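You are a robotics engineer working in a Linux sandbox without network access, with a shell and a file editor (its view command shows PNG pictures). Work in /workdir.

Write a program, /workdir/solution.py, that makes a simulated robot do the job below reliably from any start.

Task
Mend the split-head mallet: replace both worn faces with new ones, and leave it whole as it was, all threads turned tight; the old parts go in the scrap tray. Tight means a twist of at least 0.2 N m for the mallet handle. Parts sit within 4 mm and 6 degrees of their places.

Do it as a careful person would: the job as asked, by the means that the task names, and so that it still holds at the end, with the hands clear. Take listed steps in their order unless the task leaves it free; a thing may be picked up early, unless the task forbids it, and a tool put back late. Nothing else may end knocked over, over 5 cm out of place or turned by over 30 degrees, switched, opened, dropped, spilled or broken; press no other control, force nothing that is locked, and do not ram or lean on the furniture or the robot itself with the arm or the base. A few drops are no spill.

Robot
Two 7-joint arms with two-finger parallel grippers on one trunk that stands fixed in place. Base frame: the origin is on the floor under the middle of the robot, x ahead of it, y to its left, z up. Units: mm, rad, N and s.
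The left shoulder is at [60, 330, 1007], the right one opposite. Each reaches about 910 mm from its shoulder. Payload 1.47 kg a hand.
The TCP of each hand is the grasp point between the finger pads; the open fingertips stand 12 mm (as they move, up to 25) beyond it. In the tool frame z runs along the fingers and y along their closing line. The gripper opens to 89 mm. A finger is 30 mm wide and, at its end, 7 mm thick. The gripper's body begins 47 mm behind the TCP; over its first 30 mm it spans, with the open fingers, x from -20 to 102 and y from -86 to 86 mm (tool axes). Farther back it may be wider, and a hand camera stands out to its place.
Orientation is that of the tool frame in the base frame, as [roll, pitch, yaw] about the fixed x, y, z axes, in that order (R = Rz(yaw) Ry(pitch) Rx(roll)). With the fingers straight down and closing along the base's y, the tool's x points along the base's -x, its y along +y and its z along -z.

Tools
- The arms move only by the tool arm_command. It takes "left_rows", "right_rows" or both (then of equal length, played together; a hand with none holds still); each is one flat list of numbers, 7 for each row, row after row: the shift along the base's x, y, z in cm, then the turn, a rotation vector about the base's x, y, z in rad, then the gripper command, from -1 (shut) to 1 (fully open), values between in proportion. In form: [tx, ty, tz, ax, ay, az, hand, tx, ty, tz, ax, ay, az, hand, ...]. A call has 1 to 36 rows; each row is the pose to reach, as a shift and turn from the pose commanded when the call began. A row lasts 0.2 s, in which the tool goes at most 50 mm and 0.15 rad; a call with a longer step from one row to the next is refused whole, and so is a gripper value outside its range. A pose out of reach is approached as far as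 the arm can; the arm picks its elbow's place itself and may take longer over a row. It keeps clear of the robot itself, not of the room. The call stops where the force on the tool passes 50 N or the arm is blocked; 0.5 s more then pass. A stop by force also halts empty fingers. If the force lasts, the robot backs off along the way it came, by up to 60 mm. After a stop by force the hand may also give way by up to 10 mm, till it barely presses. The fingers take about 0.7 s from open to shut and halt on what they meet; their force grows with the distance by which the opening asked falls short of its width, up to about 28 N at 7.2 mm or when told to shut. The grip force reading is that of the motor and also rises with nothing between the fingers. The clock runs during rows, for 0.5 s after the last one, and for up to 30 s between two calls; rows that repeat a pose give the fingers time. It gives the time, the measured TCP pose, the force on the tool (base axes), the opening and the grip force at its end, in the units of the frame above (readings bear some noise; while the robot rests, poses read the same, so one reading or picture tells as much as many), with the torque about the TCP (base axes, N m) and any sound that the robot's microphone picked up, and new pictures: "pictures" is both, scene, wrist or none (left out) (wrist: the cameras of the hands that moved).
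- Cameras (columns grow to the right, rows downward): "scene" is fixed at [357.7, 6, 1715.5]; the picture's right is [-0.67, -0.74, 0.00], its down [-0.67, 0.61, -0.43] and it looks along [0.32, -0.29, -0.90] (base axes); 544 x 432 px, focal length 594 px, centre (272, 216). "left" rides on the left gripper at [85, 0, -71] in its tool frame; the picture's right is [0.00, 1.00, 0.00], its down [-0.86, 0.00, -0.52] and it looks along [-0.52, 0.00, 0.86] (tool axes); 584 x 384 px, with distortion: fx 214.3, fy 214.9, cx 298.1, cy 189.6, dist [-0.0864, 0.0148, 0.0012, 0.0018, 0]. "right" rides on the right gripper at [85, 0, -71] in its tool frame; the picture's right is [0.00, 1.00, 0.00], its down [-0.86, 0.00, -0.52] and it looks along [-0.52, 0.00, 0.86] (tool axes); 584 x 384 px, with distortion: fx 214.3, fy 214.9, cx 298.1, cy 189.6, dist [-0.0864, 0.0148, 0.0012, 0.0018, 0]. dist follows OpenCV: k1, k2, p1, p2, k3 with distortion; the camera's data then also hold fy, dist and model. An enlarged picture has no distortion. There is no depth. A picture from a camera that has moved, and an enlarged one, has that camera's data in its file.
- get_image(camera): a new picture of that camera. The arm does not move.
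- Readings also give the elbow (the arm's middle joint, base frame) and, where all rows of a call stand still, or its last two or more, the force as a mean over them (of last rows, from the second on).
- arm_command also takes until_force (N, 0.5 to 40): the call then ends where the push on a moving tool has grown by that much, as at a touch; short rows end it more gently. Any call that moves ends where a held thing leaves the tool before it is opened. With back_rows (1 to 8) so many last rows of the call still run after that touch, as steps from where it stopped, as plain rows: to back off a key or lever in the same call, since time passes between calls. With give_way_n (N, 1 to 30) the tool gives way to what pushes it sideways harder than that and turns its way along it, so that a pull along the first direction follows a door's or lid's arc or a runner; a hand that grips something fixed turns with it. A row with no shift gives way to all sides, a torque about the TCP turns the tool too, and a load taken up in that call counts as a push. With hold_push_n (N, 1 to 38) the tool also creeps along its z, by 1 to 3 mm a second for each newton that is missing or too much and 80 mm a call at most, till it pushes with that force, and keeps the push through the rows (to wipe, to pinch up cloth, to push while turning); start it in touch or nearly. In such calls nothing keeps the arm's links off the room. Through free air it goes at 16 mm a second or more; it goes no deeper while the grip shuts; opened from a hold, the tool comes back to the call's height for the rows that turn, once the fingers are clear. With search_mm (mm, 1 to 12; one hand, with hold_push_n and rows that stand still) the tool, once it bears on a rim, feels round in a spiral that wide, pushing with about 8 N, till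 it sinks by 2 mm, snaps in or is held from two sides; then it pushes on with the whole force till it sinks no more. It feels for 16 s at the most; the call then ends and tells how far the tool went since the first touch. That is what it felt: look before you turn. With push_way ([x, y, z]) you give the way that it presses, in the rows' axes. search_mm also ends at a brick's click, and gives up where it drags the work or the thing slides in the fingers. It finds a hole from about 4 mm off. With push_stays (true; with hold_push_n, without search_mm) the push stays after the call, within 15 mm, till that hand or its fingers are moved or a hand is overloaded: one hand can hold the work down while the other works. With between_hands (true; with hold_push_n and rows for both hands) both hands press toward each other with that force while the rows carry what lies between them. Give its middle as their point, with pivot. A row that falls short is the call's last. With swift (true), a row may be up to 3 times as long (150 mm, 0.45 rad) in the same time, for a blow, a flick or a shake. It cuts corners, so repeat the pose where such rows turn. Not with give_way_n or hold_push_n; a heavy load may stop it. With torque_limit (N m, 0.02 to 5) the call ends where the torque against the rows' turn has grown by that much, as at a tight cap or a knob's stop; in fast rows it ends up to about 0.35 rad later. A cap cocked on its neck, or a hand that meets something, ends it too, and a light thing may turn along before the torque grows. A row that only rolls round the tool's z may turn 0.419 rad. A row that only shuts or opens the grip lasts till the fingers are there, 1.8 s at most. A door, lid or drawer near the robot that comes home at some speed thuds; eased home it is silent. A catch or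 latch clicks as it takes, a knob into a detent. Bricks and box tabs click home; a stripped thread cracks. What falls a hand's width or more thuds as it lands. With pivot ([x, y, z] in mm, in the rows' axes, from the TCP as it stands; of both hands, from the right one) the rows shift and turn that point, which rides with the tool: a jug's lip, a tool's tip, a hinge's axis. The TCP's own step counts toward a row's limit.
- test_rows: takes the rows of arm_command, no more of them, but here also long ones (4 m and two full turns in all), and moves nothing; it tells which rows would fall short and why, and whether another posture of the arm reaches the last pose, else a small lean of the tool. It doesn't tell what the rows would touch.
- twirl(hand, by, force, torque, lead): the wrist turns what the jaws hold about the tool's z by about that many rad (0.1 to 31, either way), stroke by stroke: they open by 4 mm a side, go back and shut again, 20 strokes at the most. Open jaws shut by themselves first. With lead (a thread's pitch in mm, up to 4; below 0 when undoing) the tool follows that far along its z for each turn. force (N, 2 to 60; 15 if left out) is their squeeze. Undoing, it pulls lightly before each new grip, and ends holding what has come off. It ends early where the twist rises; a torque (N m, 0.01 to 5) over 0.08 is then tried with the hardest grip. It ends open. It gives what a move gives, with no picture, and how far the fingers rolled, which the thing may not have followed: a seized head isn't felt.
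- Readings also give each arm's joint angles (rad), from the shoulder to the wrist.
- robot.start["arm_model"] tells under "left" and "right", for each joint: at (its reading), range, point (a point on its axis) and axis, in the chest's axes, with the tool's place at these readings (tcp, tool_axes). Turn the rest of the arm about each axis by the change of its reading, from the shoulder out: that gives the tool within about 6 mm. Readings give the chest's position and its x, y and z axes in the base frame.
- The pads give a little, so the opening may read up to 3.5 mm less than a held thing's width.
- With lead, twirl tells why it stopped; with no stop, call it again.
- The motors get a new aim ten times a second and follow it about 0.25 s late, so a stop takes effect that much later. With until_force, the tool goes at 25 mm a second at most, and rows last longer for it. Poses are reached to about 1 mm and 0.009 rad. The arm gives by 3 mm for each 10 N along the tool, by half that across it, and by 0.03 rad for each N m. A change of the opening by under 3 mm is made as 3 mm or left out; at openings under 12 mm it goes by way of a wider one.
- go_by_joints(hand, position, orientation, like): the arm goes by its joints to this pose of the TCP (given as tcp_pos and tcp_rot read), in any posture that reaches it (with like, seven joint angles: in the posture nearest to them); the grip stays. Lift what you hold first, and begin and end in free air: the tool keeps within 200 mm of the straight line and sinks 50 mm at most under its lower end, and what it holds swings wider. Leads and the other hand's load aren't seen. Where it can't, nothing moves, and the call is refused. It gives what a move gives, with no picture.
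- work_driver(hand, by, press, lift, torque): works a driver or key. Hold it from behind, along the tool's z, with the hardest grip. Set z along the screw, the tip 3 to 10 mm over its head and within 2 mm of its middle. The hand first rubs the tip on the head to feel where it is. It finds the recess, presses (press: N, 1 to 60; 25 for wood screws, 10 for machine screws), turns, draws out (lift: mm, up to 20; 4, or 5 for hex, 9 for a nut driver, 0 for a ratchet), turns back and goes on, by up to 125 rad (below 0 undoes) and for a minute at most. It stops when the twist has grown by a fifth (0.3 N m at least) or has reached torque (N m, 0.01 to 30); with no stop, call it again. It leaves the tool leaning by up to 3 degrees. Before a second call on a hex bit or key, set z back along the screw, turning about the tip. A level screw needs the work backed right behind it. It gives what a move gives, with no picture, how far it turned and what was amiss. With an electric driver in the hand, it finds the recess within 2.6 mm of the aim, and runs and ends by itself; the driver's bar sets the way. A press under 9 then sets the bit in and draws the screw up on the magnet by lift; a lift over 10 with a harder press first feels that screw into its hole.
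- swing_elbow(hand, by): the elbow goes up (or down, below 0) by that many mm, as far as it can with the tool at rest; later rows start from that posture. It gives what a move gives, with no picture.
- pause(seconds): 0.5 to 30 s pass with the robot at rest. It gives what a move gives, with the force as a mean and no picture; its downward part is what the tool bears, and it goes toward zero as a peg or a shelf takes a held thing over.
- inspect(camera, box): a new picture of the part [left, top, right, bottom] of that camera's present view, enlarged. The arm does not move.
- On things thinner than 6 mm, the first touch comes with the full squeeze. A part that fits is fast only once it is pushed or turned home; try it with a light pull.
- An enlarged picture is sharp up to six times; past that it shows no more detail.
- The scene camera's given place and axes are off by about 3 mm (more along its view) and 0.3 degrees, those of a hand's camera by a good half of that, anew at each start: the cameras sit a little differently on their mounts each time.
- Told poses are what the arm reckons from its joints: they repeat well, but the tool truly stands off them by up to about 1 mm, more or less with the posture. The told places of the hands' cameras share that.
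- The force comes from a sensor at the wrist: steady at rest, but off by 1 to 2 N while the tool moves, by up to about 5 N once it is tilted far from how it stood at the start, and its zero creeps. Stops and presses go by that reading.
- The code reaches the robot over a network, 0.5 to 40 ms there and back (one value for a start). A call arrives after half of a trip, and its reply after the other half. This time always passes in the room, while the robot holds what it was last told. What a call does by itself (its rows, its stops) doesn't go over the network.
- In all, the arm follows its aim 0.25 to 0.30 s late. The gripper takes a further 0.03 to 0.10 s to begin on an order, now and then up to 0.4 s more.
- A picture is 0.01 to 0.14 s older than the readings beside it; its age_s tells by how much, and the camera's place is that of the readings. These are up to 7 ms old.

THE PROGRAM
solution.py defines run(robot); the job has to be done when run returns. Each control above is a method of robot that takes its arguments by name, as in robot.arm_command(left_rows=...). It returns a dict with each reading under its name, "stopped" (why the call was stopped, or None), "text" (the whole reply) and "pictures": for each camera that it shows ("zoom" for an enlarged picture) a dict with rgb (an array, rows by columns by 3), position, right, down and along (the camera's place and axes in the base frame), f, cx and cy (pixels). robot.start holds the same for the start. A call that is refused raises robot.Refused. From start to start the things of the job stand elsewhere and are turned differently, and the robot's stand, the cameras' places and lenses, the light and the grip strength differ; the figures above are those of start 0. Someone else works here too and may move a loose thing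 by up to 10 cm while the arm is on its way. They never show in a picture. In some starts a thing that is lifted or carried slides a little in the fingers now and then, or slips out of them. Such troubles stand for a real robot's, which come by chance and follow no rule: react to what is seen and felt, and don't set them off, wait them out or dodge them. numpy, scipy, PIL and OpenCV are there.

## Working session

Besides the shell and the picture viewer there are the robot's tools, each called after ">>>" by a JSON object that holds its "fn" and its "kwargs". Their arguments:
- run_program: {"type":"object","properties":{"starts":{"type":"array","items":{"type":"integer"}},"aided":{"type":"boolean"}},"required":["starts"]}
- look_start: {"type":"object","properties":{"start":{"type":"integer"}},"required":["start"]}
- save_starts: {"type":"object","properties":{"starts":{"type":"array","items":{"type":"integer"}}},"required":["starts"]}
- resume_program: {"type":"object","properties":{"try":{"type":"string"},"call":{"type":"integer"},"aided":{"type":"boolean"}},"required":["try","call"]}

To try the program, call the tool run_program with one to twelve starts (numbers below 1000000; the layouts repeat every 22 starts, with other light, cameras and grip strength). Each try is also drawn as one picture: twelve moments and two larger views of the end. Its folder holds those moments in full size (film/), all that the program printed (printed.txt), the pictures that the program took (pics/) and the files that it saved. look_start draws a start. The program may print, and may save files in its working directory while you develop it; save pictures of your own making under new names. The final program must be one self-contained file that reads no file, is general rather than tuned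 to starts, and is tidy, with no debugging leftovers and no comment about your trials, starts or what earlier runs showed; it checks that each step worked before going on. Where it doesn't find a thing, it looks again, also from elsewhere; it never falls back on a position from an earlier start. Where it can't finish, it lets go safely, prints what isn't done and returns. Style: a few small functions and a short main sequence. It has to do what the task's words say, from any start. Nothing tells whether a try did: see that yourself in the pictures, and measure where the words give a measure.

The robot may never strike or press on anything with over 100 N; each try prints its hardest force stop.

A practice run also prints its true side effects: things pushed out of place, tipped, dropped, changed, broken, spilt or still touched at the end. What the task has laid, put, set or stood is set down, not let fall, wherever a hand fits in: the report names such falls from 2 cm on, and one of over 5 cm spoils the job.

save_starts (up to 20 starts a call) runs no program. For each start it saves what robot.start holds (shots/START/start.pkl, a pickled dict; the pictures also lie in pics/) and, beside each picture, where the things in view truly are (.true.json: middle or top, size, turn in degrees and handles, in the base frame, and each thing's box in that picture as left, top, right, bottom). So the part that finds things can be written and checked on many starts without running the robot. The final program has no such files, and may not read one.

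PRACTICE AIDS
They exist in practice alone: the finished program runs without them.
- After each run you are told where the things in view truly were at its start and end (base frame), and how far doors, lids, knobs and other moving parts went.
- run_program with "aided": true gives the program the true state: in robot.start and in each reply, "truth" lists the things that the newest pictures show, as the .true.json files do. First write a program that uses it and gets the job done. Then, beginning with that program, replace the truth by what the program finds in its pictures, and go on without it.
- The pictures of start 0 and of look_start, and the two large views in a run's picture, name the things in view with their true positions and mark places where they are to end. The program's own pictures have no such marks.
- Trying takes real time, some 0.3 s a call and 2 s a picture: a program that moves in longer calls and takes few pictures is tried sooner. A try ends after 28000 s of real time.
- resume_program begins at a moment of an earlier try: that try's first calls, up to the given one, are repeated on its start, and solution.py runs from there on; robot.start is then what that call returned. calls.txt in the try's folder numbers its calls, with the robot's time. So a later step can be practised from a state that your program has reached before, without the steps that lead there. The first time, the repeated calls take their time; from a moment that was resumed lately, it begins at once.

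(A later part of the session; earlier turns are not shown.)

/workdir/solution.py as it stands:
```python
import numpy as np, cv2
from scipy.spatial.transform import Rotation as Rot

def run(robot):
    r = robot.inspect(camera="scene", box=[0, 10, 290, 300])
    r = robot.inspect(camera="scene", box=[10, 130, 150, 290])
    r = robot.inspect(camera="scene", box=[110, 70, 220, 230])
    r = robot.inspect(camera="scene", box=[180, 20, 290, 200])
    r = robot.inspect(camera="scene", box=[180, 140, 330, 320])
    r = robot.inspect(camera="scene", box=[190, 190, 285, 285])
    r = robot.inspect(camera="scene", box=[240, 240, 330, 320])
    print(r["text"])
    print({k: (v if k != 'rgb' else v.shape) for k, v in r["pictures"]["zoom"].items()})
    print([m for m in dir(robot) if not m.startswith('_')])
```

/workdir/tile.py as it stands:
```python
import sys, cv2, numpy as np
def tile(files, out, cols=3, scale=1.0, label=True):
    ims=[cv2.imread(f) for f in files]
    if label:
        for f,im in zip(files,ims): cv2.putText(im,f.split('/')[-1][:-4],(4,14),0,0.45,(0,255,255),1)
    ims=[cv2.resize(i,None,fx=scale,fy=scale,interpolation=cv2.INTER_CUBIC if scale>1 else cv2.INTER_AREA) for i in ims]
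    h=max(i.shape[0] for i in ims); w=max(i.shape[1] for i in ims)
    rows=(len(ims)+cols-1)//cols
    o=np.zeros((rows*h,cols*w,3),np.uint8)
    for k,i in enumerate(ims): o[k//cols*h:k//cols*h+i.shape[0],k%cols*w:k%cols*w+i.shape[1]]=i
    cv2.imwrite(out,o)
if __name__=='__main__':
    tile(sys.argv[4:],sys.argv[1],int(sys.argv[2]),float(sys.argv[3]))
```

View /workdir/pics/t.png

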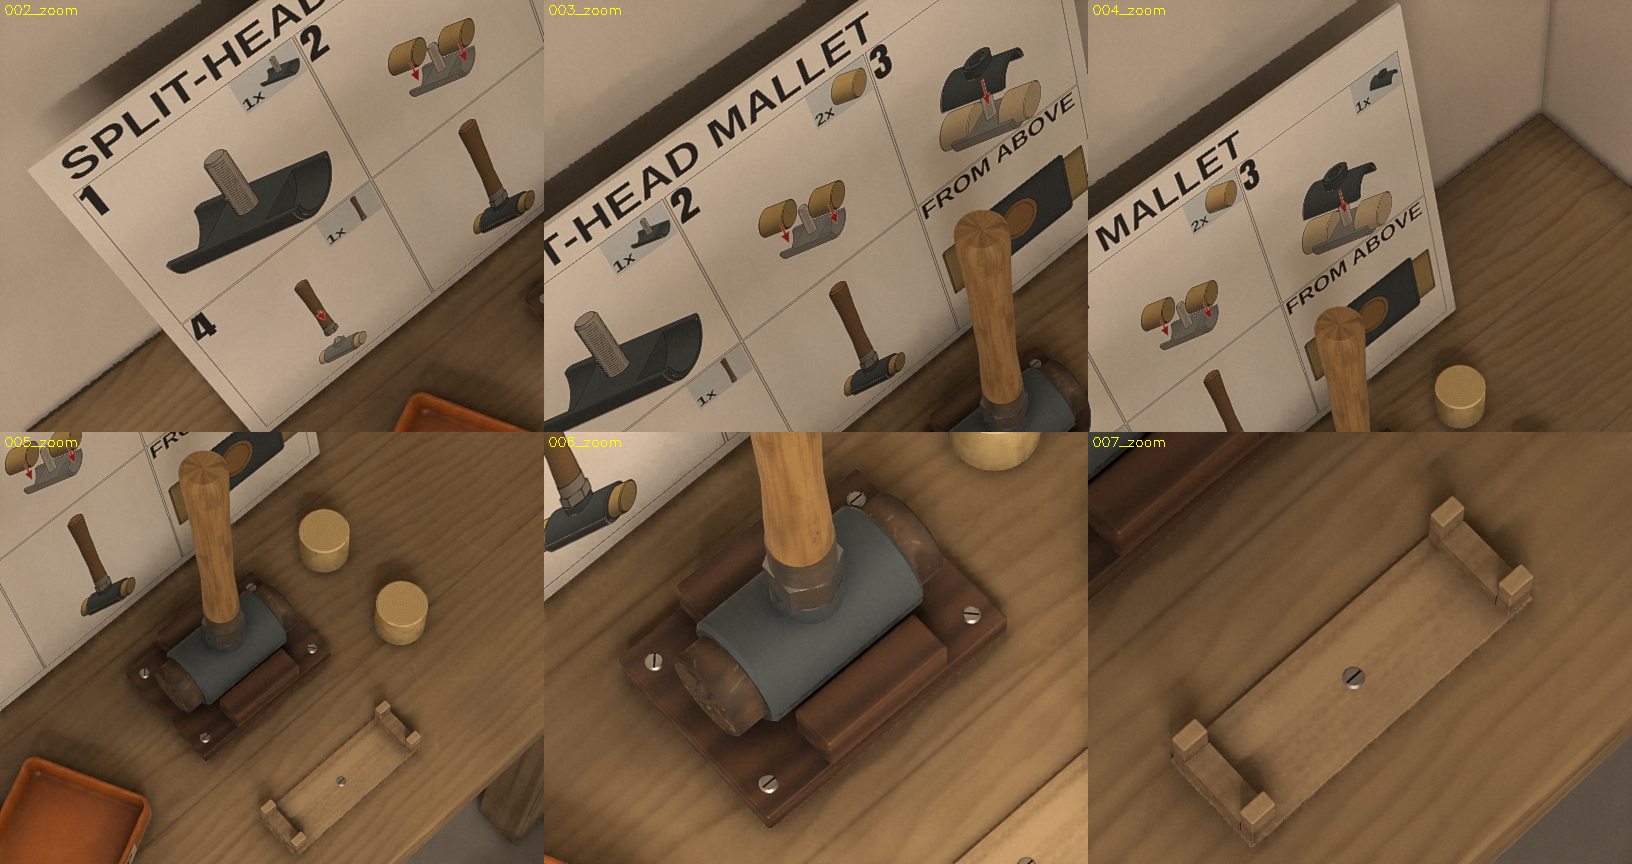

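```bash
cd /workdir; cat > kin.py <<'EOF'
import numpy as np, pickle
from scipy.spatial.transform import Rotation as Rot
from scipy.optimize import least_squares
S=pickle.load(open('/workdir/shots/0/start.pkl','rb'))
def fk(hand,q,model=None,frames=False):
    m=(model or S['arm_model'])[hand]
    R=np.eye(3); t=np.zeros(3); pts=[]
    for a,p,ax,qi in zip(m['at'],m['point'],m['axis'],q):
        p=np.array(p); ax=np.array(ax); ax=ax/np.linalg.norm(ax)
        Ri=Rot.from_rotvec(ax*(qi-a)).as_matrix()
        pts.append(R@p+t+[0,0,1007])
        t=R@(p-Ri@p)+t; R=R@Ri
    pos=R@np.array(m['tcp'])+t+[0,0,1007]; Rt=R@np.array(m['tool_axes']).T
    return (pos,Rt,pts) if frames else (pos,Rt)
def ik(hand,pos,R,q0=None,w=1e-3):
    m=S['arm_model'][hand]; q0=np.array(m['at'] if q0 is None else q0); rg=np.array(m['range'])
    def f(q):
        p,Rt=fk(hand,q)
        return np.r_[p-pos,300*Rot.from_matrix(Rt@R.T).as_rotvec(),w*(q-q0)]
    r=least_squares(f,np.clip(q0,rg[:,0]+1e-3,rg[:,1]-1e-3),bounds=(rg[:,0],rg[:,1]))
    return r.x,np.linalg.norm(r.fun[:6])
DOWN=np.diag([-1.,1,-1])
if __name__=='__main__':
    for y in (-230,-180,-130):
        for z in (980,1000,1010,1020,1030,1040,1060,1080):
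            q,e=ik('right',np.array([705,y,z]),DOWN)
            print(y,z,np.round(q,2),round(e,1))
EOF
python3 kin.py
```

```text
-230 980 [ 0.57  0.82 -0.8   1.01  0.55  1.51  3.05] 0.0
-230 1000 [ 0.56  0.84 -0.85  0.92  0.59  1.58  3.05] 0.0
-230 1010 [ 0.55  0.85 -0.88  0.87  0.62  1.63  3.05] 0.0
-230 1020 [ 0.53  0.87 -0.92  0.82  0.66  1.67  3.05] 0.0
-230 1030 [ 0.52  0.9  -0.97  0.75  0.71  1.72  3.05] 0.0
-230 1040 [ 0.49  0.94 -1.05  0.66  0.8   1.79  3.05] 0.0
-230 1060 [ 0.4   1.13 -1.79  0.44  1.57  2.06  3.05] 2.7
-230 1080 [ 0.4   1.1  -1.8   0.43  1.57  2.07  3.05] 9.8
-180 980 [ 0.69  0.99 -1.14  0.88  0.86  1.65  3.05] 0.0
-180 1000 [ 0.66  1.04 -1.27  0.78  0.99  1.75  3.05] 0.0
-180 1010 [ 0.64  1.08 -1.4   0.71  1.12  1.83  3.05] 0.0
-180 1020 [ 0.58  1.22 -1.84  0.62  1.57  2.01  3.05] 0.2
-180 1030 [ 0.58  1.2  -1.84  0.61  1.57  2.02  3.05] 3.1
-180 1040 [ 0.57  1.19 -1.85  0.6   1.57  2.03  3.05] 6.1
-180 1060 [ 0.57  1.16 -1.86  0.59  1.57  2.04  3.05] 12.6
-180 1080 [ 0.56  1.13 -1.86  0.57  1.57  2.05  3.05] 19.4
-130 980 [ 0.74  1.3  -1.84  0.79  1.57  1.94  3.05] 6.0
-130 1000 [ 0.73  1.28 -1.86  0.76  1.57  1.96  3.05] 10.7
-130 1010 [ 0.73  1.26 -1.86  0.75  1.57  1.97  3.05] 13.2
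-130 1020 [ 0.72  1.25 -1.87  0.74  1.57  1.98  3.05] 15.8
-130 1030 [ 0.72  1.23 -1.87  0.73  1.57  1.99  3.05] 18.5
-130 1040 [ 0.71  1.22 -1.88  0.72  1.57  2.    3.05] 21.4
-130 1060 [ 0.7   1.19 -1.89  0.7   1.57  2.01  3.05] 27.3
-130 1080 [ 0.7   1.16 -1.9   0.68  1.57  2.03  3.05] 33.8
```

View /workdir/pics/scenes2.png

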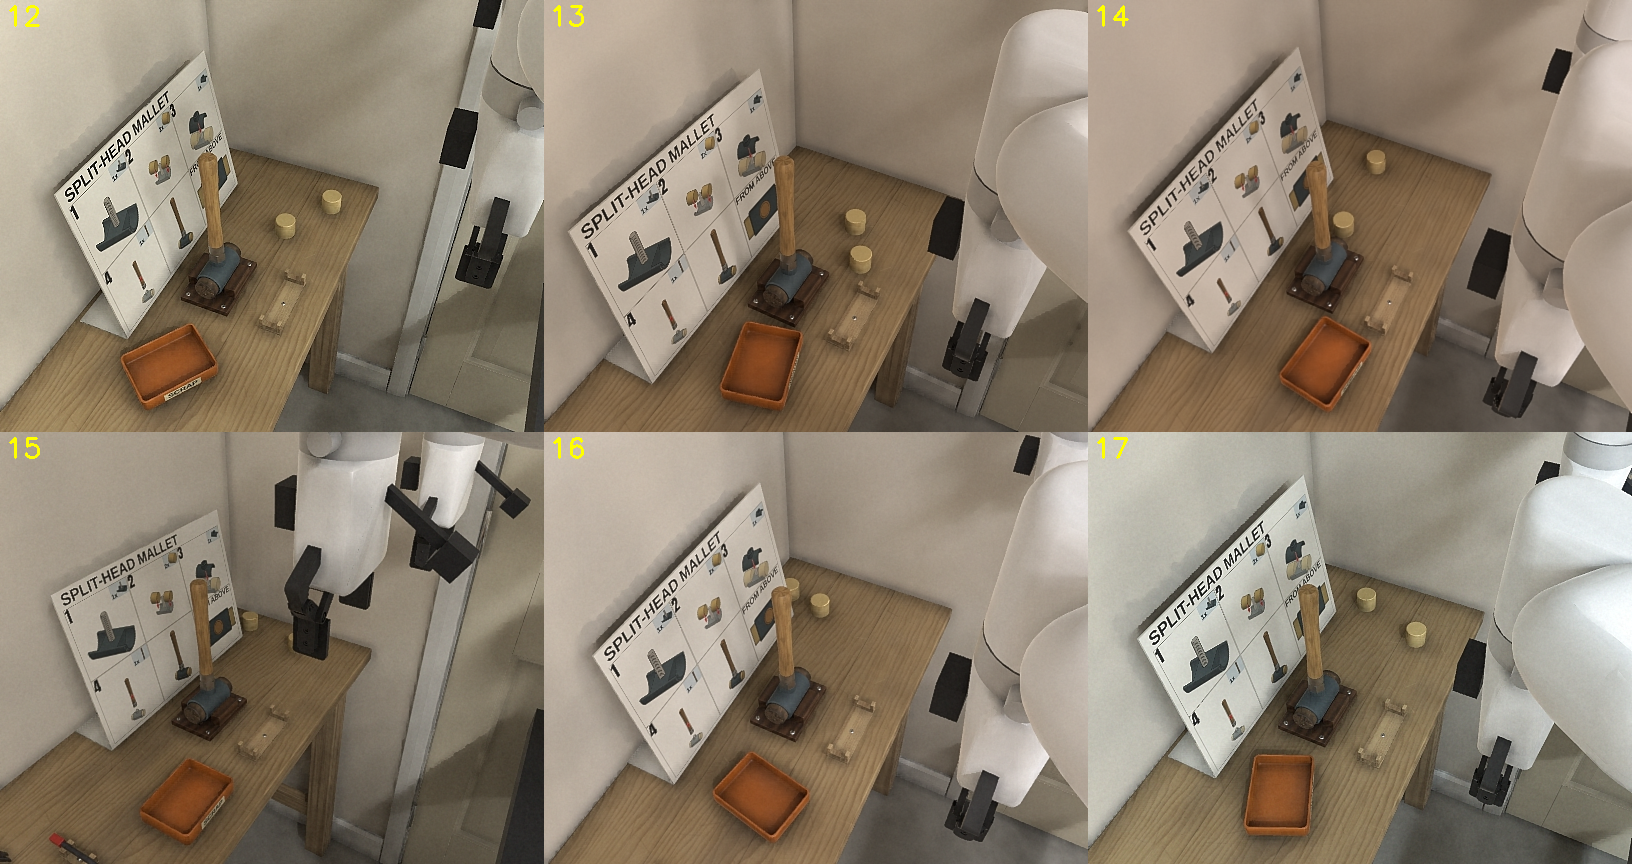

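```bash
cd /workdir; cat > k2.py <<'EOF'
from kin import *
for i in (0,1,2,5,6,8):
    s=pickle.load(open(f'shots/{i}/start.pkl','rb'))
    print(i,s['right_joint angles'],s['left_joint angles'], s['right_tcp_rot'])
for y in (-230,-180,-130):
  for yaw in (-90,90,):
    for z in (980,1000,1020,1040,1060,1080):
        R=Rot.from_euler('z',yaw,degrees=True).as_matrix()@DOWN
        q,e=ik('right',np.array([705,y,z]),R)
        print(y,yaw,z,np.round(q,2),round(e,1))
EOF
python3 k2.py
```

```text
0 [-1.018, -0.745, 0.56, 2.173, 0.37, 1.627, 2.578] [0.771, -0.202, -0.082, 1.909, -0.017, 1.435, -2.449] [3.142, 0.0, -3.141]
1 [-1.066, -0.829, 0.663, 1.991, 0.489, 1.829, 2.695] [0.665, -0.138, 0.052, 1.925, 0.007, 1.353, -2.426] [3.141, 0.0, -3.142]
2 [1.155, -0.733, -0.421, 1.967, -0.288, 1.852, -2.389] [0.63, -0.031, 0.112, 1.487, 0.005, 1.684, -2.4] [3.141, 0.0, 3.142]
5 [-1.07, -0.862, 0.738, 2.061, 0.548, 1.759, 2.719] [0.642, -0.202, 0.03, 1.878, 0.007, 1.466, -2.47] [-3.142, 0.002, 3.142]
6 [0.351, -0.539, 0.052, 1.993, 0.028, 1.686, -2.742] [0.784, -0.246, -0.12, 1.805, -0.031, 1.583, -2.482] [3.142, 0.002, -3.141]
8 [0.353, -0.592, 0.04, 2.119, 0.023, 1.614, -2.752] [0.668, -0.133, 0.052, 1.92, 0.007, 1.353, -2.423] [-3.141, 0.0, 3.14]
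-230 -90 980 [-2.9  -1.05  3.05  0.43  3.05 -1.47  1.78] 101.6
-230 -90 1000 [-2.85 -1.89  0.04  1.64  1.45  3.11  3.05] 287.4
-230 -90 1020 [-2.85 -1.86  0.03  1.61  1.45  3.11  3.05] 285.0
-230 -90 1040 [-2.85 -1.83  0.02  1.59  1.44  3.11  3.05] 283.2
-230 -90 1060 [-2.85 -1.79  0.02  1.56  1.44  3.11  3.05] 282.1
-230 -90 1080 [-2.86 -1.76  0.01  1.53  1.44  3.11  3.05] 281.5
-230 90 980 [-0.16  0.75  0.57  1.02 -0.38  1.47  1.9 ] 0.0
-230 90 1000 [-0.14  0.77  0.59  0.94 -0.4   1.53  1.89] 0.0
-230 90 1020 [-0.1   0.78  0.55  0.84 -0.37  1.6   1.87] 0.0
-230 90 1040 [-0.03  0.81  0.47  0.7  -0.33  1.68  1.84] 0.0
-230 90 1060 [ 0.15  0.91  0.01  0.4  -0.    1.83  1.73] 0.9
-230 90 1080 [ 0.15  0.89  0.01  0.4  -0.    1.84  1.73] 8.1
-180 -90 980 [-2.83 -1.06  3.05  0.43  3.05 -1.45  1.85] 107.8
-180 -90 1000 [-2.83 -1.03  3.05  0.43  3.05 -1.47  1.85] 112.4
-180 -90 1020 [-2.83 -1.    3.05  0.43  3.05 -1.49  1.84] 117.3
-180 -90 1040 [-2.78 -1.83  0.02  1.57  1.38  3.11  3.05] 297.8
-180 -90 1060 [-2.78 -1.79  0.01  1.55  1.38  3.11  3.05] 296.7
-180 -90 1080 [-2.79 -1.76  0.01  1.52  1.38  3.11  3.05] 296.1
-180 90 980 [-0.06  0.81  0.59  0.92 -0.42  1.51  1.97] 0.0
-180 90 1000 [-0.01  0.82  0.54  0.83 -0.39  1.57  1.95] 0.0
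-180 90 1020 [ 0.05  0.84  0.46  0.7  -0.34  1.65  1.91] 0.0
-180 90 1040 [ 0.23  0.95  0.01  0.4  -0.    1.79  1.8 ] 0.5
-180 90 1060 [ 0.23  0.92  0.01  0.4  -0.    1.81  1.8 ] 7.3
-180 90 1080 [ 0.23  0.89  0.01  0.4  -0.    1.82  1.8 ] 14.4
-130 -90 980 [-2.75 -1.06  3.05  0.43  3.05 -1.43  1.93] 116.6
-130 -90 1000 [-2.75 -1.03  3.05  0.43  3.05 -1.45  1.92] 121.2
-130 -90 1020 [-2.75 -1.01  3.05  0.43  3.05 -1.47  1.92] 126.2
-130 -90 1040 [-2.75 -0.98  3.05  0.43  3.05 -1.48  1.92] 131.6
-130 -90 1060 [-2.72 -1.79  0.01  1.53  1.33  3.11  3.05] 314.4
-130 -90 1080 [-2.72 -1.76  0.    1.51  1.33  3.11  3.05] 313.8
-130 90 980 [ 0.12  0.88  0.45  0.75 -0.34  1.56  1.99] 0.0
-130 90 1000 [ 0.16  0.93  0.44  0.59 -0.35  1.66  1.97] 0.0
-130 90 1020 [ 0.3   0.98  0.01  0.4  -0.    1.75  1.87] 3.3
-130 90 1040 [ 0.3   0.96  0.01  0.4  -0.    1.77  1.87] 9.5
-130 90 1060 [ 0.3   0.93  0.01  0.4  -0.01  1.78  1.87] 16.2
-130 90 1080 [ 0.3   0.9   0.01  0.4  -0.    1.79  1.87] 23.2
```

```bash
cd /workdir; cat > lib.py <<'EOF'
import numpy as np, cv2
from scipy.spatial.transform import Rotation as Rot
np.set_printoptions(precision=2, suppress=True, linewidth=160)
DOWN = np.diag([-1.0, 1.0, -1.0])
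def rz(d): return Rot.from_euler('z', d, degrees=True).as_matrix()
def rx(d): return Rot.from_euler('x', d, degrees=True).as_matrix()
def ry(d): return Rot.from_euler('y', d, degrees=True).as_matrix()
def V(*a): return np.array(a, float)

class Arm:
    def __init__(s, robot, hand):
        s.robot, s.hand, s.last = robot, hand, robot.start
        s.grip = 1.0 if s.opening > 85 else (-1.0 if s.last[hand + '_grasp_force'] > 5 else s.opening / 44.5 - 1)
    @property
    def pos(s): return np.array(s.last[s.hand + '_tcp_pos'], float)
    @property
    def R(s): return Rot.from_euler('xyz', s.last[s.hand + '_tcp_rot']).as_matrix()
    @property
    def opening(s): return s.last[s.hand + '_opening']
    @property
    def force(s): return np.array(s.last[s.hand + '_wrist_force'])
    @property
    def q(s): return np.array(s.last[s.hand + '_joint angles'])
    def log(s, tag):
        h = s.hand; r = s.last
        print(f"[{tag}] t={r['time_s']} pos={s.pos} rpy={np.degrees(r[h+'_tcp_rot'])} F={s.force} M={r[h+'_moment']} open={s.opening} gf={r[h+'_grasp_force']} q={s.q} stop={r['stopped']}")
    def rows(s, rows, **kw):
        s.last = s.robot.arm_command(**{s.hand + '_rows': [float(v) for r in rows for v in r]}, **kw)
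        return s.last
    def move(s, pos=None, R=None, step=35, turn=0.12, tag='move', **kw):
        d = np.zeros(3) if pos is None else np.asarray(pos, float) - s.pos
        w = np.zeros(3) if R is None else Rot.from_matrix(R @ s.R.T).as_rotvec()
        n = int(max(1, np.ceil(np.linalg.norm(d) / step), np.ceil(np.linalg.norm(w) / turn)))
        n = min(n, 36)
        s.rows([[*(d * k / n / 10), *(w * k / n), s.grip] for k in range(1, n + 1)], **kw)
        s.log(tag)
        return s.last
    def jaws(s, mm):
        s.grip = float(np.clip(mm / 44.5 - 1, -1, 1))
        s.rows([[0] * 6 + [s.grip]]); s.log('jaws')
    def joints(s, pos, R, like=None):
        kw = {} if like is None else {'like': list(like)}
        s.last = s.robot.go_by_joints(hand=s.hand, position=[float(v) for v in pos], orientation=[float(v) for v in Rot.from_matrix(R).as_euler('xyz')], **kw)
        s.log('joints')
    def pic(s): return s.robot.get_image(camera=s.hand)['pictures'][s.hand]
    def zoom(s, p, half=50, cam=None):
        cam = cam or s.pic()
        u, v = project(cam, p)
        W, H = cam['rgb'].shape[1], cam['rgb'].shape[0]
        hv = half * H / W
        u = np.clip(u, half, W - half); v = np.clip(v, hv, H - hv)
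        return s.robot.inspect(camera=s.hand, box=[int(u - half), int(v - hv), int(u + half), int(v + hv)])['pictures']['zoom']
    def twirl(s, **kw):
        s.last = s.robot.twirl(hand=s.hand, **kw); s.log('twirl'); print(s.last['text'])

def project(cam, p):
    d = np.asarray(p, float) - cam['position']
    x = d @ np.asarray(cam['right']) / (d @ np.asarray(cam['along'])); y = d @ np.asarray(cam['down']) / (d @ np.asarray(cam['along']))
    if 'dist' in cam:
        k1, k2, p1, p2, k3 = cam['dist']; r2 = x * x + y * y
        g = 1 + k1 * r2 + k2 * r2 ** 2 + k3 * r2 ** 3
        x, y = x * g + 2 * p1 * x * y + p2 * (r2 + 2 * x * x), y * g + p1 * (r2 + 2 * y * y) + 2 * p2 * x * y
    return np.stack([cam['f'] * x + cam['cx'], cam.get('fy', cam['f']) * y + cam['cy']], -1)

def scene_zoom(robot, p, half=50):
    cam = robot.get_image(camera='scene')['pictures']['scene'] if not hasattr(scene_zoom, 'cam') else scene_zoom.cam
    scene_zoom.cam = cam
    u, v = project(cam, p); hv = half * 432 / 544
    return robot.inspect(camera='scene', box=[int(u - half), int(v - hv), int(u + half), int(v + hv)])['pictures']['zoom']
def truth(r, name):
    return [t for t in r['truth'] if t['name'] == name]
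EOF
cat > exp.py <<'EOF'
def run(robot):
    a = Arm(robot, 'right')
    print(robot.start['truth'])
    M = V(705, -230, 776)
    a.move(V(560, -230, 1000), DOWN)
    print(a.last['text'])
    c = a.pic(); a.zoom(M + [0, 0, 100], 150, c)
    a.move(V(600, -230, 860), DOWN)
    c = a.pic(); a.zoom(M, 70, c)
    a.move(V(600, -330, 900), DOWN)
    a.move(V(700, -360, 880), rz(90) @ DOWN)
    c = a.pic(); a.zoom(M, 70, c)
    a.move(V(700, -360, 1050), rz(90) @ DOWN)
    c = a.pic(); a.zoom(M + [0, 0, 240], 70, c)
    a.move(V(705, -230, 1050), rz(90) @ DOWN)
    c = a.pic(); a.zoom(M + [0, 0, 240], 70, c)
    a.jaws(50)
    a.move(V(705, -230, 988), rz(90) @ DOWN, step=15, until_force=5)
    a.move(V(705, -230, 988), rz(90) @ DOWN)
    a.jaws(0)
    c = a.pic()
    a.twirl(by=-3, force=30, lead=-1.5)
    c = a.pic()
    scene_zoom(robot, M + [0, 0, 30])
EOF
cat lib.py exp.py > solution.py
```

```text
(no output)
```

>>> {"fn": "run_program", "kwargs": {"starts": [0], "aided": true}}

```text
start 0: the program ran to its end; ended at 28 s after 25 calls; force stops 0; side effects: none; picture: runs/004_start0/film.png
truly, at the start (base frame, mm): new face middle [646.0, -349.0, 757.0], turned 94.0 degrees; new face middle [729.0, -348.0, 757.0], turned -165.0 degrees; mallet jaw middle [705.0, -230.0, 793.0], turned -90.0 degrees; mallet handle middle [705.0, -230.0, 917.0], turned -90.0 degrees; worn face middle [705.0, -195.0, 776.0], turned -177.0 degrees; worn face middle [705.0, -265.0, 776.0], turned -165.0 degrees; scrap top [671.0, -41.0, 744.0], turned -63.0 degrees
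truly, at the end (base frame, mm): new face middle [646.0, -349.0, 757.0], turned 94.0 degrees; new face middle [729.0, -348.0, 757.0], turned -165.0 degrees; mallet jaw middle [705.0, -230.0, 793.0], turned -89.0 degrees; mallet handle middle [705.0, -230.0, 918.0], turned 82.0 degrees; worn face middle [705.0, -195.0, 776.0], turned 1.0 degrees; worn face middle [706.0, -265.0, 776.0], turned 1.0 degrees; scrap top [671.0, -41.0, 744.0], turned -63.0 degrees; mallet leaflet middle [839.0, -193.0, 890.0], turned -89.0 degrees; mallet crown middle [705.0, -230.0, 787.0], turned -89.0 degrees; scrap tray middle [671.0, -41.0, 753.0], turned -63.0 degrees; nail set middle [684.0, 116.0, 756.0], turned -90.0 degrees
   1.93  1.81  0.82  1.15  2.8 ] stop=None
[move] t=5.2 pos=[ 599.7 -328.6  900. ] rpy=[ 179.91    0.11 -179.91] F=[ 0.1  0.4 -0.6] M=[-0.02, -0.01, 0.0] open=88.9 gf=0.1 q=[-2.11 -0.72  1.85  1.82  0.75  1.2   2.65] stop=None
[move] t=8.6 pos=[ 700.4 -361.5  880.7] rpy=[-179.97    0.23  -90.13] F=[-0.1  0.2  0.2] M=[-0.04, 0.0, -0.01] open=88.9 gf=0.0 q=[-2.65 -0.84  2.3   1.32  0.63  1.25  1.2 ] stop=None
[move] t=10.2 pos=[ 700.3 -359.6 1049.4] rpy=[-180.02   -0.23  -90.18] F=[ 0.2 -0.1 -0.5] M=[0.02, 0.03, 0.0] open=88.9 gf=0.3 q=[-2.82 -0.82  2.27  0.79  0.59  1.72  1.31] stop=None
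[move] t=11.5 pos=[ 704.4 -230.4 1050.5] rpy=[-179.91   -0.34  -90.3 ] F=[ 0.3 -0.3 -0.4] M=[0.04, 0.05, 0.01] open=88.9 gf=0.1 q=[-2.73 -0.92  2.27  0.58  0.67  1.8   1.54] stop=None
[jaws] t=12.7 pos=[ 704.2 -229.7 1050. ] rpy=[-180.02   -0.23  -89.73] F=[ 0.1 -0.4  0. ] M=[0.06, 0.03, 0.01] open=50.0 gf=0.0 q=[-2.73 -0.92  2.28  0.58  0.67  1.8   1.54] stop=None
[move] t=15.7 pos=[ 704.3 -230.9  988.1] rpy=[-179.79    0.29  -90.07] F=[ 0.2 -0.4  0. ] M=[0.05, 0.03, 0.01] open=50.0 gf=0.0 q=[-2.56 -0.83  2.28  0.99  0.6   1.54  1.47] stop=None
[move] t=16.5 pos=[ 706.  -229.1  988.8] rpy=[-180.02   -0.11  -90.13] F=[ 0.2 -0.5  0.1] M=[0.06, 0.03, 0.02] open=50.0 gf=0.1 q=[-2.57 -0.84  2.28  0.95  0.6   1.56  1.48] stop=None
[jaws] t=17.6 pos=[ 706.  -229.4  988.6] rpy=[179.91  -0.11 -90.13] F=[ 0.  -0.2 -0.1] M=[0.03, 0.04, 0.02] open=27.4 gf=27.5 q=[-2.57 -0.84  2.28  0.95  0.6   1.56  1.48] stop=None
[twirl] t=28.2 pos=[ 706.5 -230.3  989.5] rpy=[-179.68    0.11   81.88] F=[ 0.  -0.6  0.1] M=[0.09, 0.0, 0.0] open=40.7 gf=0.1 q=[-2.68 -0.78  2.54  0.95  0.41  1.52 -1.45] stop=None
time_s: 28.2
left_tcp_pos: [385.5, 67.6, 1088.0]
left_tcp_rot: [3.141, 0.0, -3.141]
left_wrist_force: [-0.2, -0.1, 0.1]
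left_mean force: [-0.1, 0.01, 0.15]
left_moment: [0.01, -0.03, 0.0]
left_opening: 88.9
left_grasp_force: 0.0
left_joint angles: [0.771, -0.202, -0.082, 1.909, -0.017, 1.435, -2.449]
left_elbow: [56.8, 338.9, 1305.1]
right_tcp_pos: [706.5, -230.3, 989.5]
right_tcp_rot: [-3.136, 0.002, 1.429]
right_wrist_force: [0.0, -0.6, 0.1]
right_mean force: [-0.1, -0.47, -0.04]
right_moment: [0.09, 0.0, 0.0]
right_opening: 40.7
right_grasp_force: 0.1
right_joint angles: [-2.684, -0.778, 2.543, 0.951, 0.407, 1.518, -1.45]
right_elbow: [285.0, -252.0, 1184.9]
chest position: [-0.0, -0.0, 1007.1]
chest axes: [[1.0, 0.0, 0.0], [0.0, 1.0, 0.0], [0.0, 0.0, 1.0]]
fingers rolled: -3.002
strokes: 2
```

```bash
cd /workdir; head -30 runs/004_start0/printed.txt | cut -c1-400; cat runs/004_start0/calls.txt | cut -c1-150; ls runs/004_start0/pics; python3 tile.py pics/t.png 3 1 $(ls runs/004_start0/pics/*.png | tail -n +4 | head -9)
```

```text
[{'name': 'new face', 'centre': [646.0, -349.0, 757.0], 'size': [38.0, 38.0, 34.0], 'yaw': 94.0, 'tilt': 0, 'foot_top_z': [740.0, 774.0]}, {'name': 'new face', 'centre': [729.0, -348.0, 757.0], 'size': [38.0, 38.0, 34.0], 'yaw': -165.0, 'tilt': 0, 'foot_top_z': [740.0, 774.0]}, {'name': 'mallet jaw', 'centre': [705.0, -230.0, 793.0], 'size': [76.0, 49.0, 33.0], 'yaw': -90.0, 'tilt': 0, 'foot_top_z
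[move] t=2.2 pos=[ 559.9 -229.3 1000.7] rpy=[ 180.02   -0.11 -179.97] F=[ 0.1 -0.6  0.5] M=[0.06, 0.0, 0.01] open=88.9 gf=0.0 q=[-1.73 -0.59  1.61  1.77  0.6   1.39  2.91] stop=None
time_s: 2.2
left_tcp_pos: [385.5, 67.5, 1088.1]
left_tcp_rot: [3.141, 0.0, -3.141]
left_wrist_force: [0.2, -0.5, 0.1]
left_moment: [0.08, 0.03, 0.0]
left_opening: 88.9
left_grasp_force: 0.1
left_joint angles: [0.771, -0.204, -0.082, 1.911, -0.017, 1.433, -2.449]
left_elbow: [56.8, 338.9, 1305.1]
right_tcp_pos: [559.9, -229.3, 1000.7]
right_tcp_rot: [3.142, -0.002, -3.141]
right_wrist_force: [0.1, -0.6, 0.5]
right_moment: [0.06, 0.0, 0.01]
right_opening: 88.9
right_grasp_force: 0.0
right_joint angles: [-1.726, -0.593, 1.613, 1.77, 0.604, 1.386, 2.909]
right_elbow: [136.9, -175.0, 1249.0]
right joints allow a turn about the tool's z of: [0.349, -6.283]
chest position: [-0.0, -0.0, 1007.1]
chest axes: [[1.0, 0.0, 0.0], [0.0, 1.0, 0.0], [0.0, 0.0, 1.0]]
[move] t=3.9 pos=[ 600.  -230.8  858.9] rpy=[ 180.02   -0.11 -179.97] F=[-0.2  0.1 -0.2] M=[-0.01, -0.02, 0.0] open=88.9 gf=0.1 q=[-1.99 -0.8   1.93  1.81  0.82  1.15  2.8 ] stop=None
[move] t=5.2 pos=[ 599.7 -328.6  900. ] rpy=[ 179.91    0.11 -179.91] F=[ 0.1  0.4 -0.6] M=[-0.02, -0.01, 0.0] open=88.9 gf=0.1 q=[-2.11 -0.72  1.85  1.82  0.75  1.2   2.65] stop=None
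[move] t=8.6 pos=[ 700.4 -361.5  880.7] rpy=[-179.97    0.23  -90.13] F=[-0.1  0.2  0.2] M=[-0.04, 0.0, -0.01] open=88.9 gf=0.0 q=[-2.65 -0.84  2.3   1.32  0.63  1.25  1.2 ] stop=None
[move] t=10.2 pos=[ 700.3 -359.6 1049.4] rpy=[-180.02   -0.23  -90.18] F=[ 0.2 -0.1 -0.5] M=[0.02, 0.03, 0.0] open=88.9 gf=0.3 q=[-2.82 -0.82  2.27  0.79  0.59  1.72  1.31] stop=None
[move] t=11.5 pos=[ 704.4 -230.4 1050.5] rpy=[-179.91   -0.34  -90.3 ] F=[ 0.3 -0.3 -0.4] M=[0.04, 0.05, 0.01] open=88.9 gf=0.1 q=[-2.73 -0.92  2.27  0.58  0.67  1.8   1.54] stop=None
[jaws] t=12.7 pos=[ 704.2 -229.7 1050. ] rpy=[-180.02   -0.23  -89.73] F=[ 0.1 -0.4  0. ] M=[0.06, 0.03, 0.01] open=50.0 gf=0.0 q=[-2.73 -0.92  2.28  0.58  0.67  1.8   1.54] stop=None
[move] t=15.7 pos=[ 704.3 -230.9  988.1] rpy=[-179.79    0.29  -90.07] F=[ 0.2 -0.4  0. ] M=[0.05, 0.03, 0.01] open=50.0 gf=0.0 q=[-2.56 -0.83  2.28  0.99  0.6   1.54  1.47] stop=None
[move] t=16.5 pos=[ 706.  -229.1  988.8] rpy=[-180.02   -0.11  -90.13] F=[ 0.2 -0.5  0.1] M=[0.06, 0.03, 0.02] open=50.0 gf=0.1 q=[-2.57 -0.84  2.28  0.95  0.6   1.56  1.48] stop=None
1 2.2 s arm_command
2 2.2 s get_image
3 2.2 s inspect
4 3.9 s arm_command
5 3.9 s get_image
6 3.9 s inspect
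7 5.2 s arm_command
8 8.6 s arm_command
9 8.6 s get_image
10 8.6 s inspect
11 10.2 s arm_command
12 10.2 s get_image
13 10.2 s inspect
14 11.5 s arm_command
15 11.5 s get_image
16 11.5 s inspect
17 12.7 s arm_command
18 15.7 s arm_command
19 16.5 s arm_command
20 17.6 s arm_command
21 17.6 s get_image
22 28.2 s twirl
23 28.2 s get_image
24 28.2 s get_image
25 28.2 s inspect
000_left.json
000_left.png
000_right.json
000_right.png
000_scene.json
000_scene.png
002_right.json
002_right.png
003_zoom.json
003_zoom.png
005_right.json
005_right.png
006_zoom.json
006_zoom.png
010_right.json
010_right.png
011_zoom.json
011_zoom.png
013_right.json
013_right.png
014_zoom.json
014_zoom.png
017_right.json
017_right.png
018_zoom.json
018_zoom.png
024_right.json
024_right.png
027_right.json
027_right.png
028_scene.json
028_scene.png
029_zoom.json
029_zoom.png
```

View /workdir/pics/t.png

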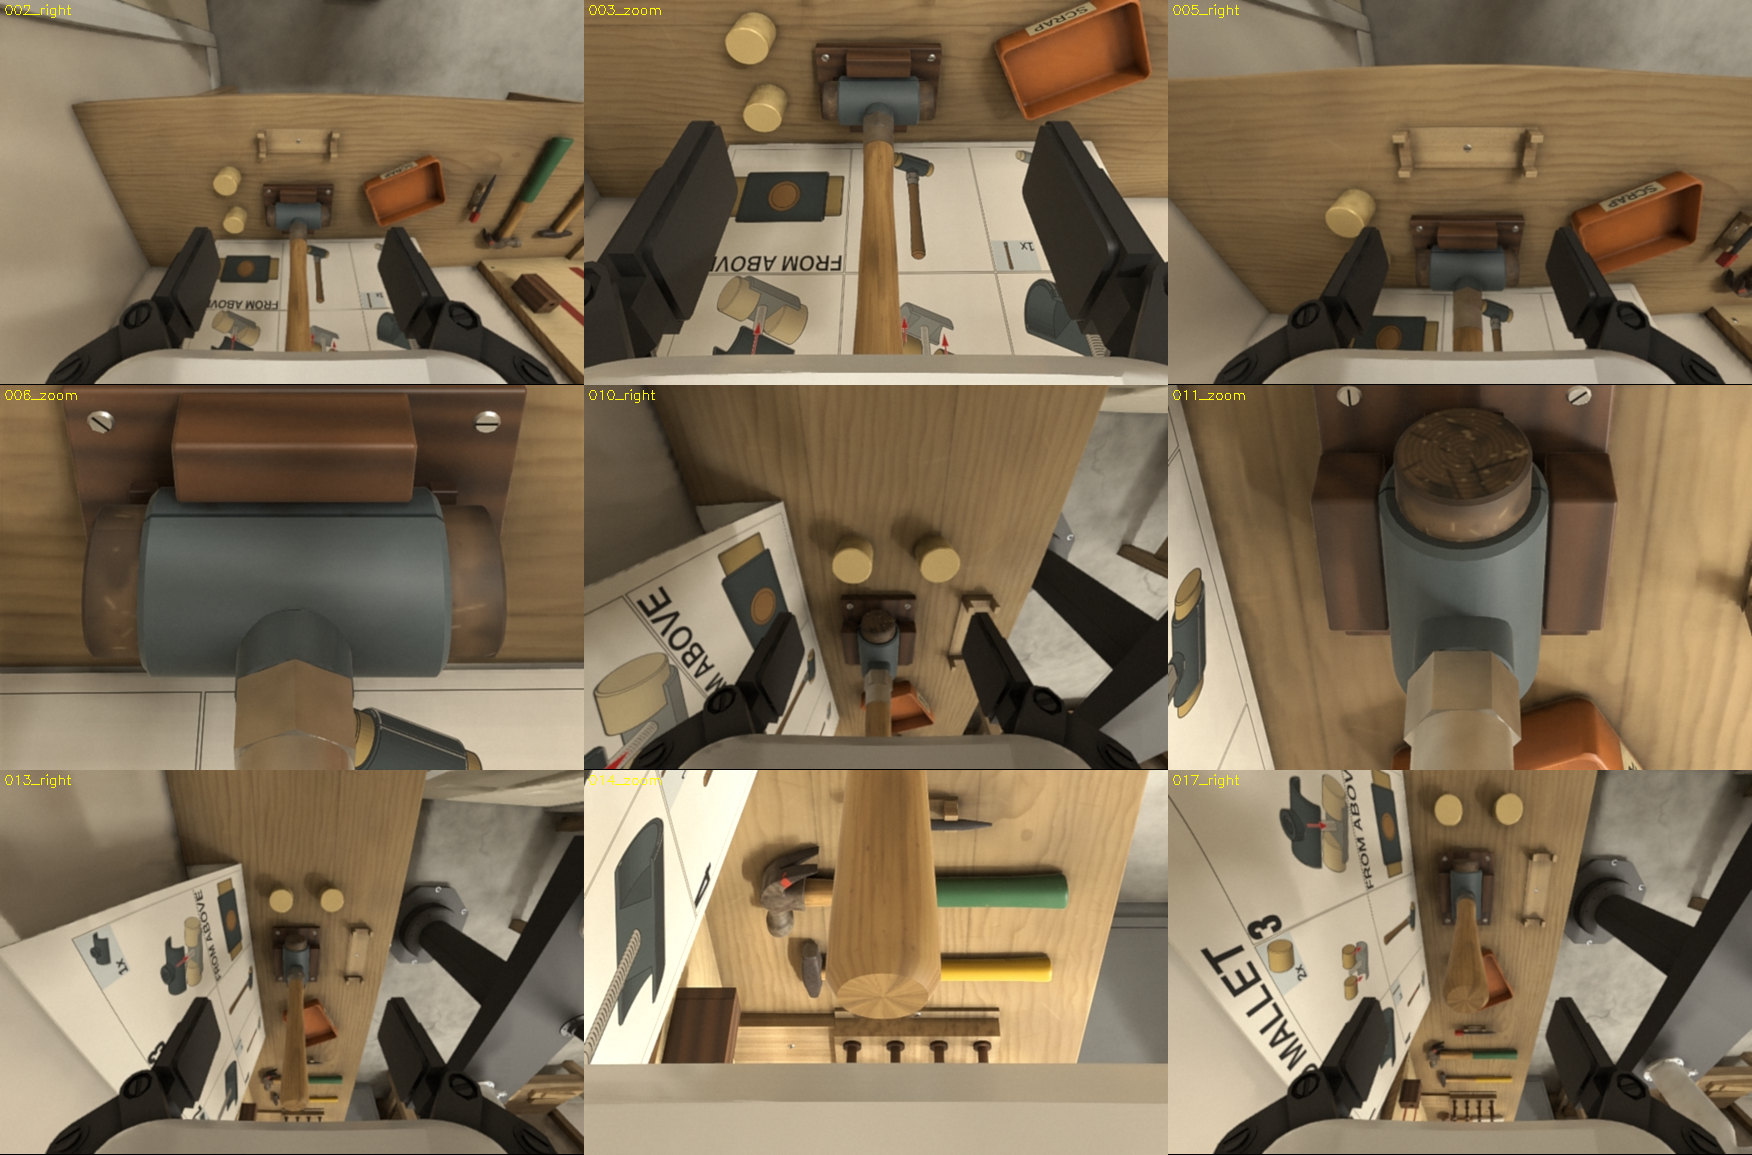

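View /workdir/runs/004_start0/film.png

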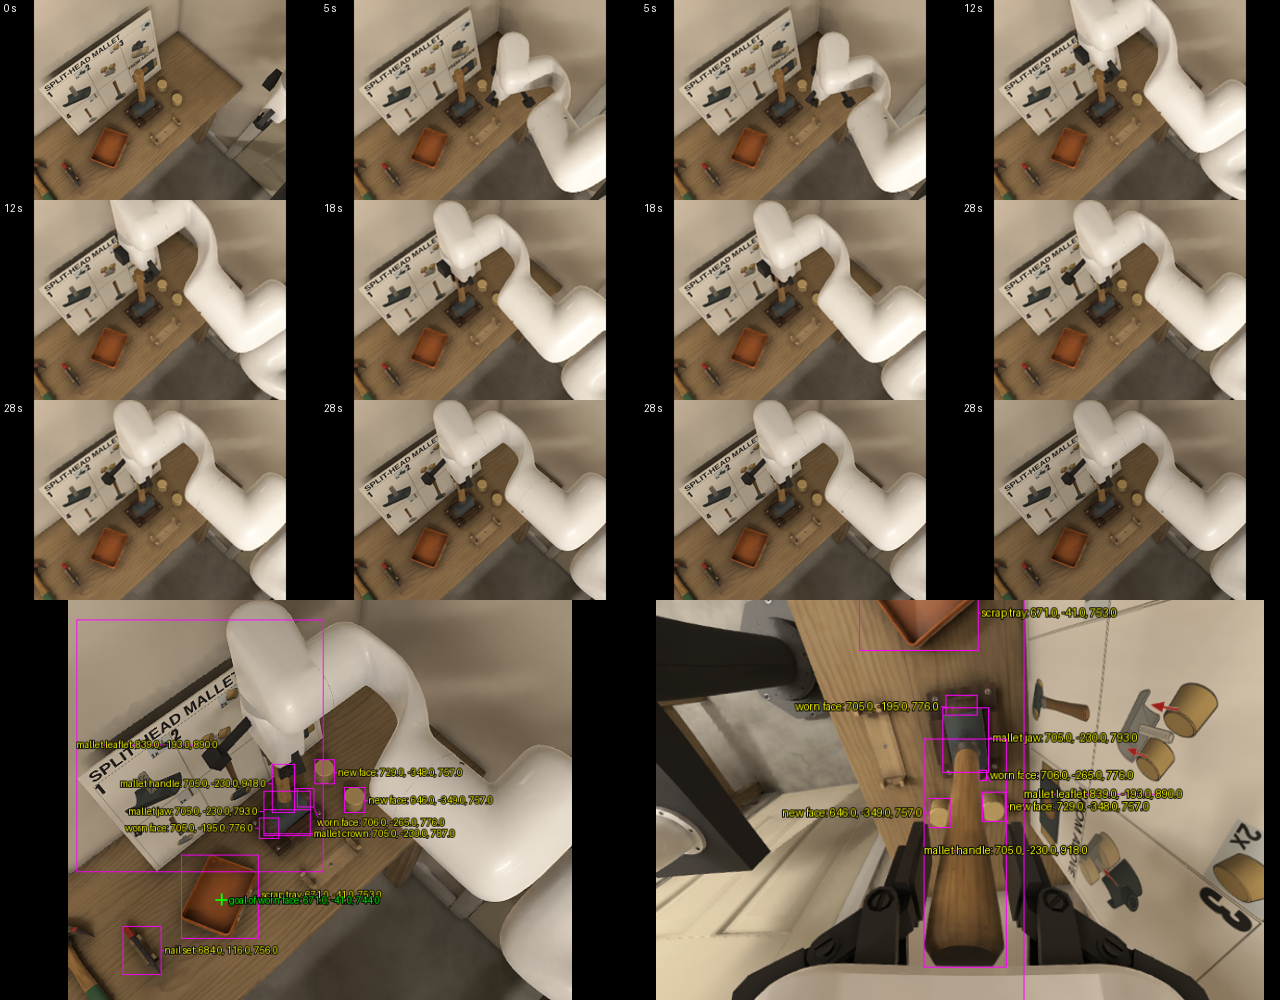

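```bash
cd /workdir; cat > exp.py <<'EOF'
def show(r, *names):
    for t in r['truth']:
        if t['name'] in names: print('   ', t)
def run(robot):
    a = Arm(robot, 'right')
    M = V(705, -230, 776)
    for i in range(8):
        a.last = robot.twirl(hand='right', by=-6.283, force=30, lead=-2); a.log('tw'); print(a.last['text'].split('chest axes')[1][55:])
        r = robot.get_image(camera='scene'); show(r, 'mallet handle', 'mallet crown', 'mallet jaw')
        if a.opening < 33: break
    scene_zoom(robot, M + [0, 0, 30])
    a.pic()
    a.grip = -1
    a.move(a.pos + [0, 0, 25], step=5)
    scene_zoom(robot, M + [0, 0, 30])
    a.pic()
EOF
cat lib.py exp.py > solution.py
```

```text
(no output)
```

>>> {"fn": "resume_program", "kwargs": {"try": "004_start0", "call": 22, "aided": true}}

```text
start 0: the program ran to its end; ended at 150 s after 14 calls; force stops 0; side effects: sm handle is still touched; picture: runs/005_start0/film.png
truly, at the start (base frame, mm): new face middle [646.0, -349.0, 757.0], turned 94.0 degrees; new face middle [729.0, -348.0, 757.0], turned -165.0 degrees; mallet jaw middle [705.0, -230.0, 793.0], turned -90.0 degrees; mallet handle middle [705.0, -230.0, 917.0], turned -90.0 degrees; worn face middle [705.0, -195.0, 776.0], turned -177.0 degrees; worn face middle [705.0, -265.0, 776.0], turned -165.0 degrees; scrap top [671.0, -41.0, 744.0], turned -63.0 degrees
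truly, at the end (base frame, mm): new face middle [646.0, -349.0, 757.0], turned 94.0 degrees; new face middle [729.0, -348.0, 757.0], turned -165.0 degrees; mallet jaw middle [705.0, -230.0, 793.0], turned -88.0 degrees; mallet handle middle [705.0, -230.0, 954.0], turned -29.0 degrees; worn face middle [704.0, -195.0, 776.0], turned 1.0 degrees; worn face middle [706.0, -265.0, 776.0], turned 2.0 degrees; scrap top [671.0, -41.0, 744.0], turned -63.0 degrees; mallet leaflet middle [839.0, -193.0, 890.0], turned -89.0 degrees; mallet crown middle [705.0, -230.0, 787.0], turned -88.0 degrees; scrap tray middle [671.0, -41.0, 753.0], turned -63.0 degrees; nail set middle [684.0, 116.0, 756.0], turned -90.0 degrees
, 'centre': [705.0, -230.0, 919.0], 'size': [28.0, 30.0, 215.0], 'yaw': 82.0, 'tilt': 0, 'foot_top_z': [812.0, 1027.0]}
    {'name': 'mallet crown', 'centre': [705.0, -230.0, 787.0], 'size': [76.0, 49.0, 70.0], 'yaw': -88.0, 'tilt': 0, 'foot_top_z': [752.0, 822.0]}
[tw] t=95.6 pos=[ 705.7 -228.6  993.1] rpy=[179.79   0.57  81.93] F=[ 0.   0.1 -0.1] M=[-0.01, 0.01, 0.0] open=40.7 gf=0.0 q=[-2.48 -0.98  1.94  0.92  0.88  1.67 -1.61] stop=None
ingers rolled: -6.283
strokes: 3
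    {'name': 'mallet jaw', 'centre': [705.0, -230.0, 793.0], 'size': [76.0, 49.0, 33.0], 'yaw': -88.0, 'tilt': 0, 'foot_top_z': [776.0, 810.0]}
    {'name': 'mallet handle', 'centre': [705.0, -230.0, 921.0], 'size': [28.0, 30.0, 215.0], 'yaw': 82.0, 'tilt': 0, 'foot_top_z': [814.0, 1029.0]}
    {'name': 'mallet crown', 'centre': [705.0, -230.0, 787.0], 'size': [76.0, 49.0, 70.0], 'yaw': -88.0, 'tilt': 0, 'foot_top_z': [752.0, 822.0]}
[tw] t=129.7 pos=[ 705.2 -229.9  994.4] rpy=[179.68   0.17  81.59] F=[-0.3  0.  -0.3] M=[-0.01, -0.04, 0.0] open=40.7 gf=0.2 q=[-2.47 -0.99  1.9   0.93  0.92  1.68 -1.62] stop=None
ingers rolled: -6.283
strokes: 3
    {'name': 'mallet jaw', 'centre': [705.0, -230.0, 793.0], 'size': [76.0, 49.0, 33.0], 'yaw': -88.0, 'tilt': 1, 'foot_top_z': [776.0, 810.0]}
    {'name': 'mallet handle', 'centre': [705.0, -230.0, 923.0], 'size': [28.0, 30.0, 215.0], 'yaw': 81.0, 'tilt': 0, 'foot_top_z': [815.0, 1030.0]}
    {'name': 'mallet crown', 'centre': [705.0, -230.0, 787.0], 'size': [76.0, 49.0, 70.0], 'yaw': -89.0, 'tilt': 0, 'foot_top_z': [752.0, 822.0]}
[tw] t=148.2 pos=[ 705.2 -230.6  999.2] rpy=[179.74   0.11 151.49] F=[-0.3 -0.3 -2. ] M=[0.04, -0.04, 0.01] open=26.6 gf=27.8 q=[-2.5  -0.93  2.02  0.92  0.81  1.65 -2.81] stop=it has come off its thread and is still held
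ingers rolled: -4.363
strokes: 2
stopped: it has come off its thread and is still held
    {'name': 'mallet jaw', 'centre': [705.0, -230.0, 793.0], 'size': [76.0, 49.0, 33.0], 'yaw': -88.0, 'tilt': 1, 'foot_top_z': [776.0, 810.0]}
    {'name': 'mallet handle', 'centre': [705.0, -230.0, 928.0], 'size': [28.0, 30.0, 215.0], 'yaw': -29.0, 'tilt': 0, 'foot_top_z': [821.0, 1036.0]}
    {'name': 'mallet crown', 'centre': [705.0, -230.0, 787.0], 'size': [76.0, 49.0, 70.0], 'yaw': -88.0, 'tilt': 0, 'foot_top_z': [752.0, 822.0]}
[move] t=149.8 pos=[ 704.9 -230.6 1024.9] rpy=[179.74   0.11 151.49] F=[-0.4 -0.1 -1.7] M=[0.01, -0.06, 0.01] open=26.6 gf=27.6 q=[-2.57 -0.93  2.03  0.8   0.82  1.73 -2.77] stop=None
```

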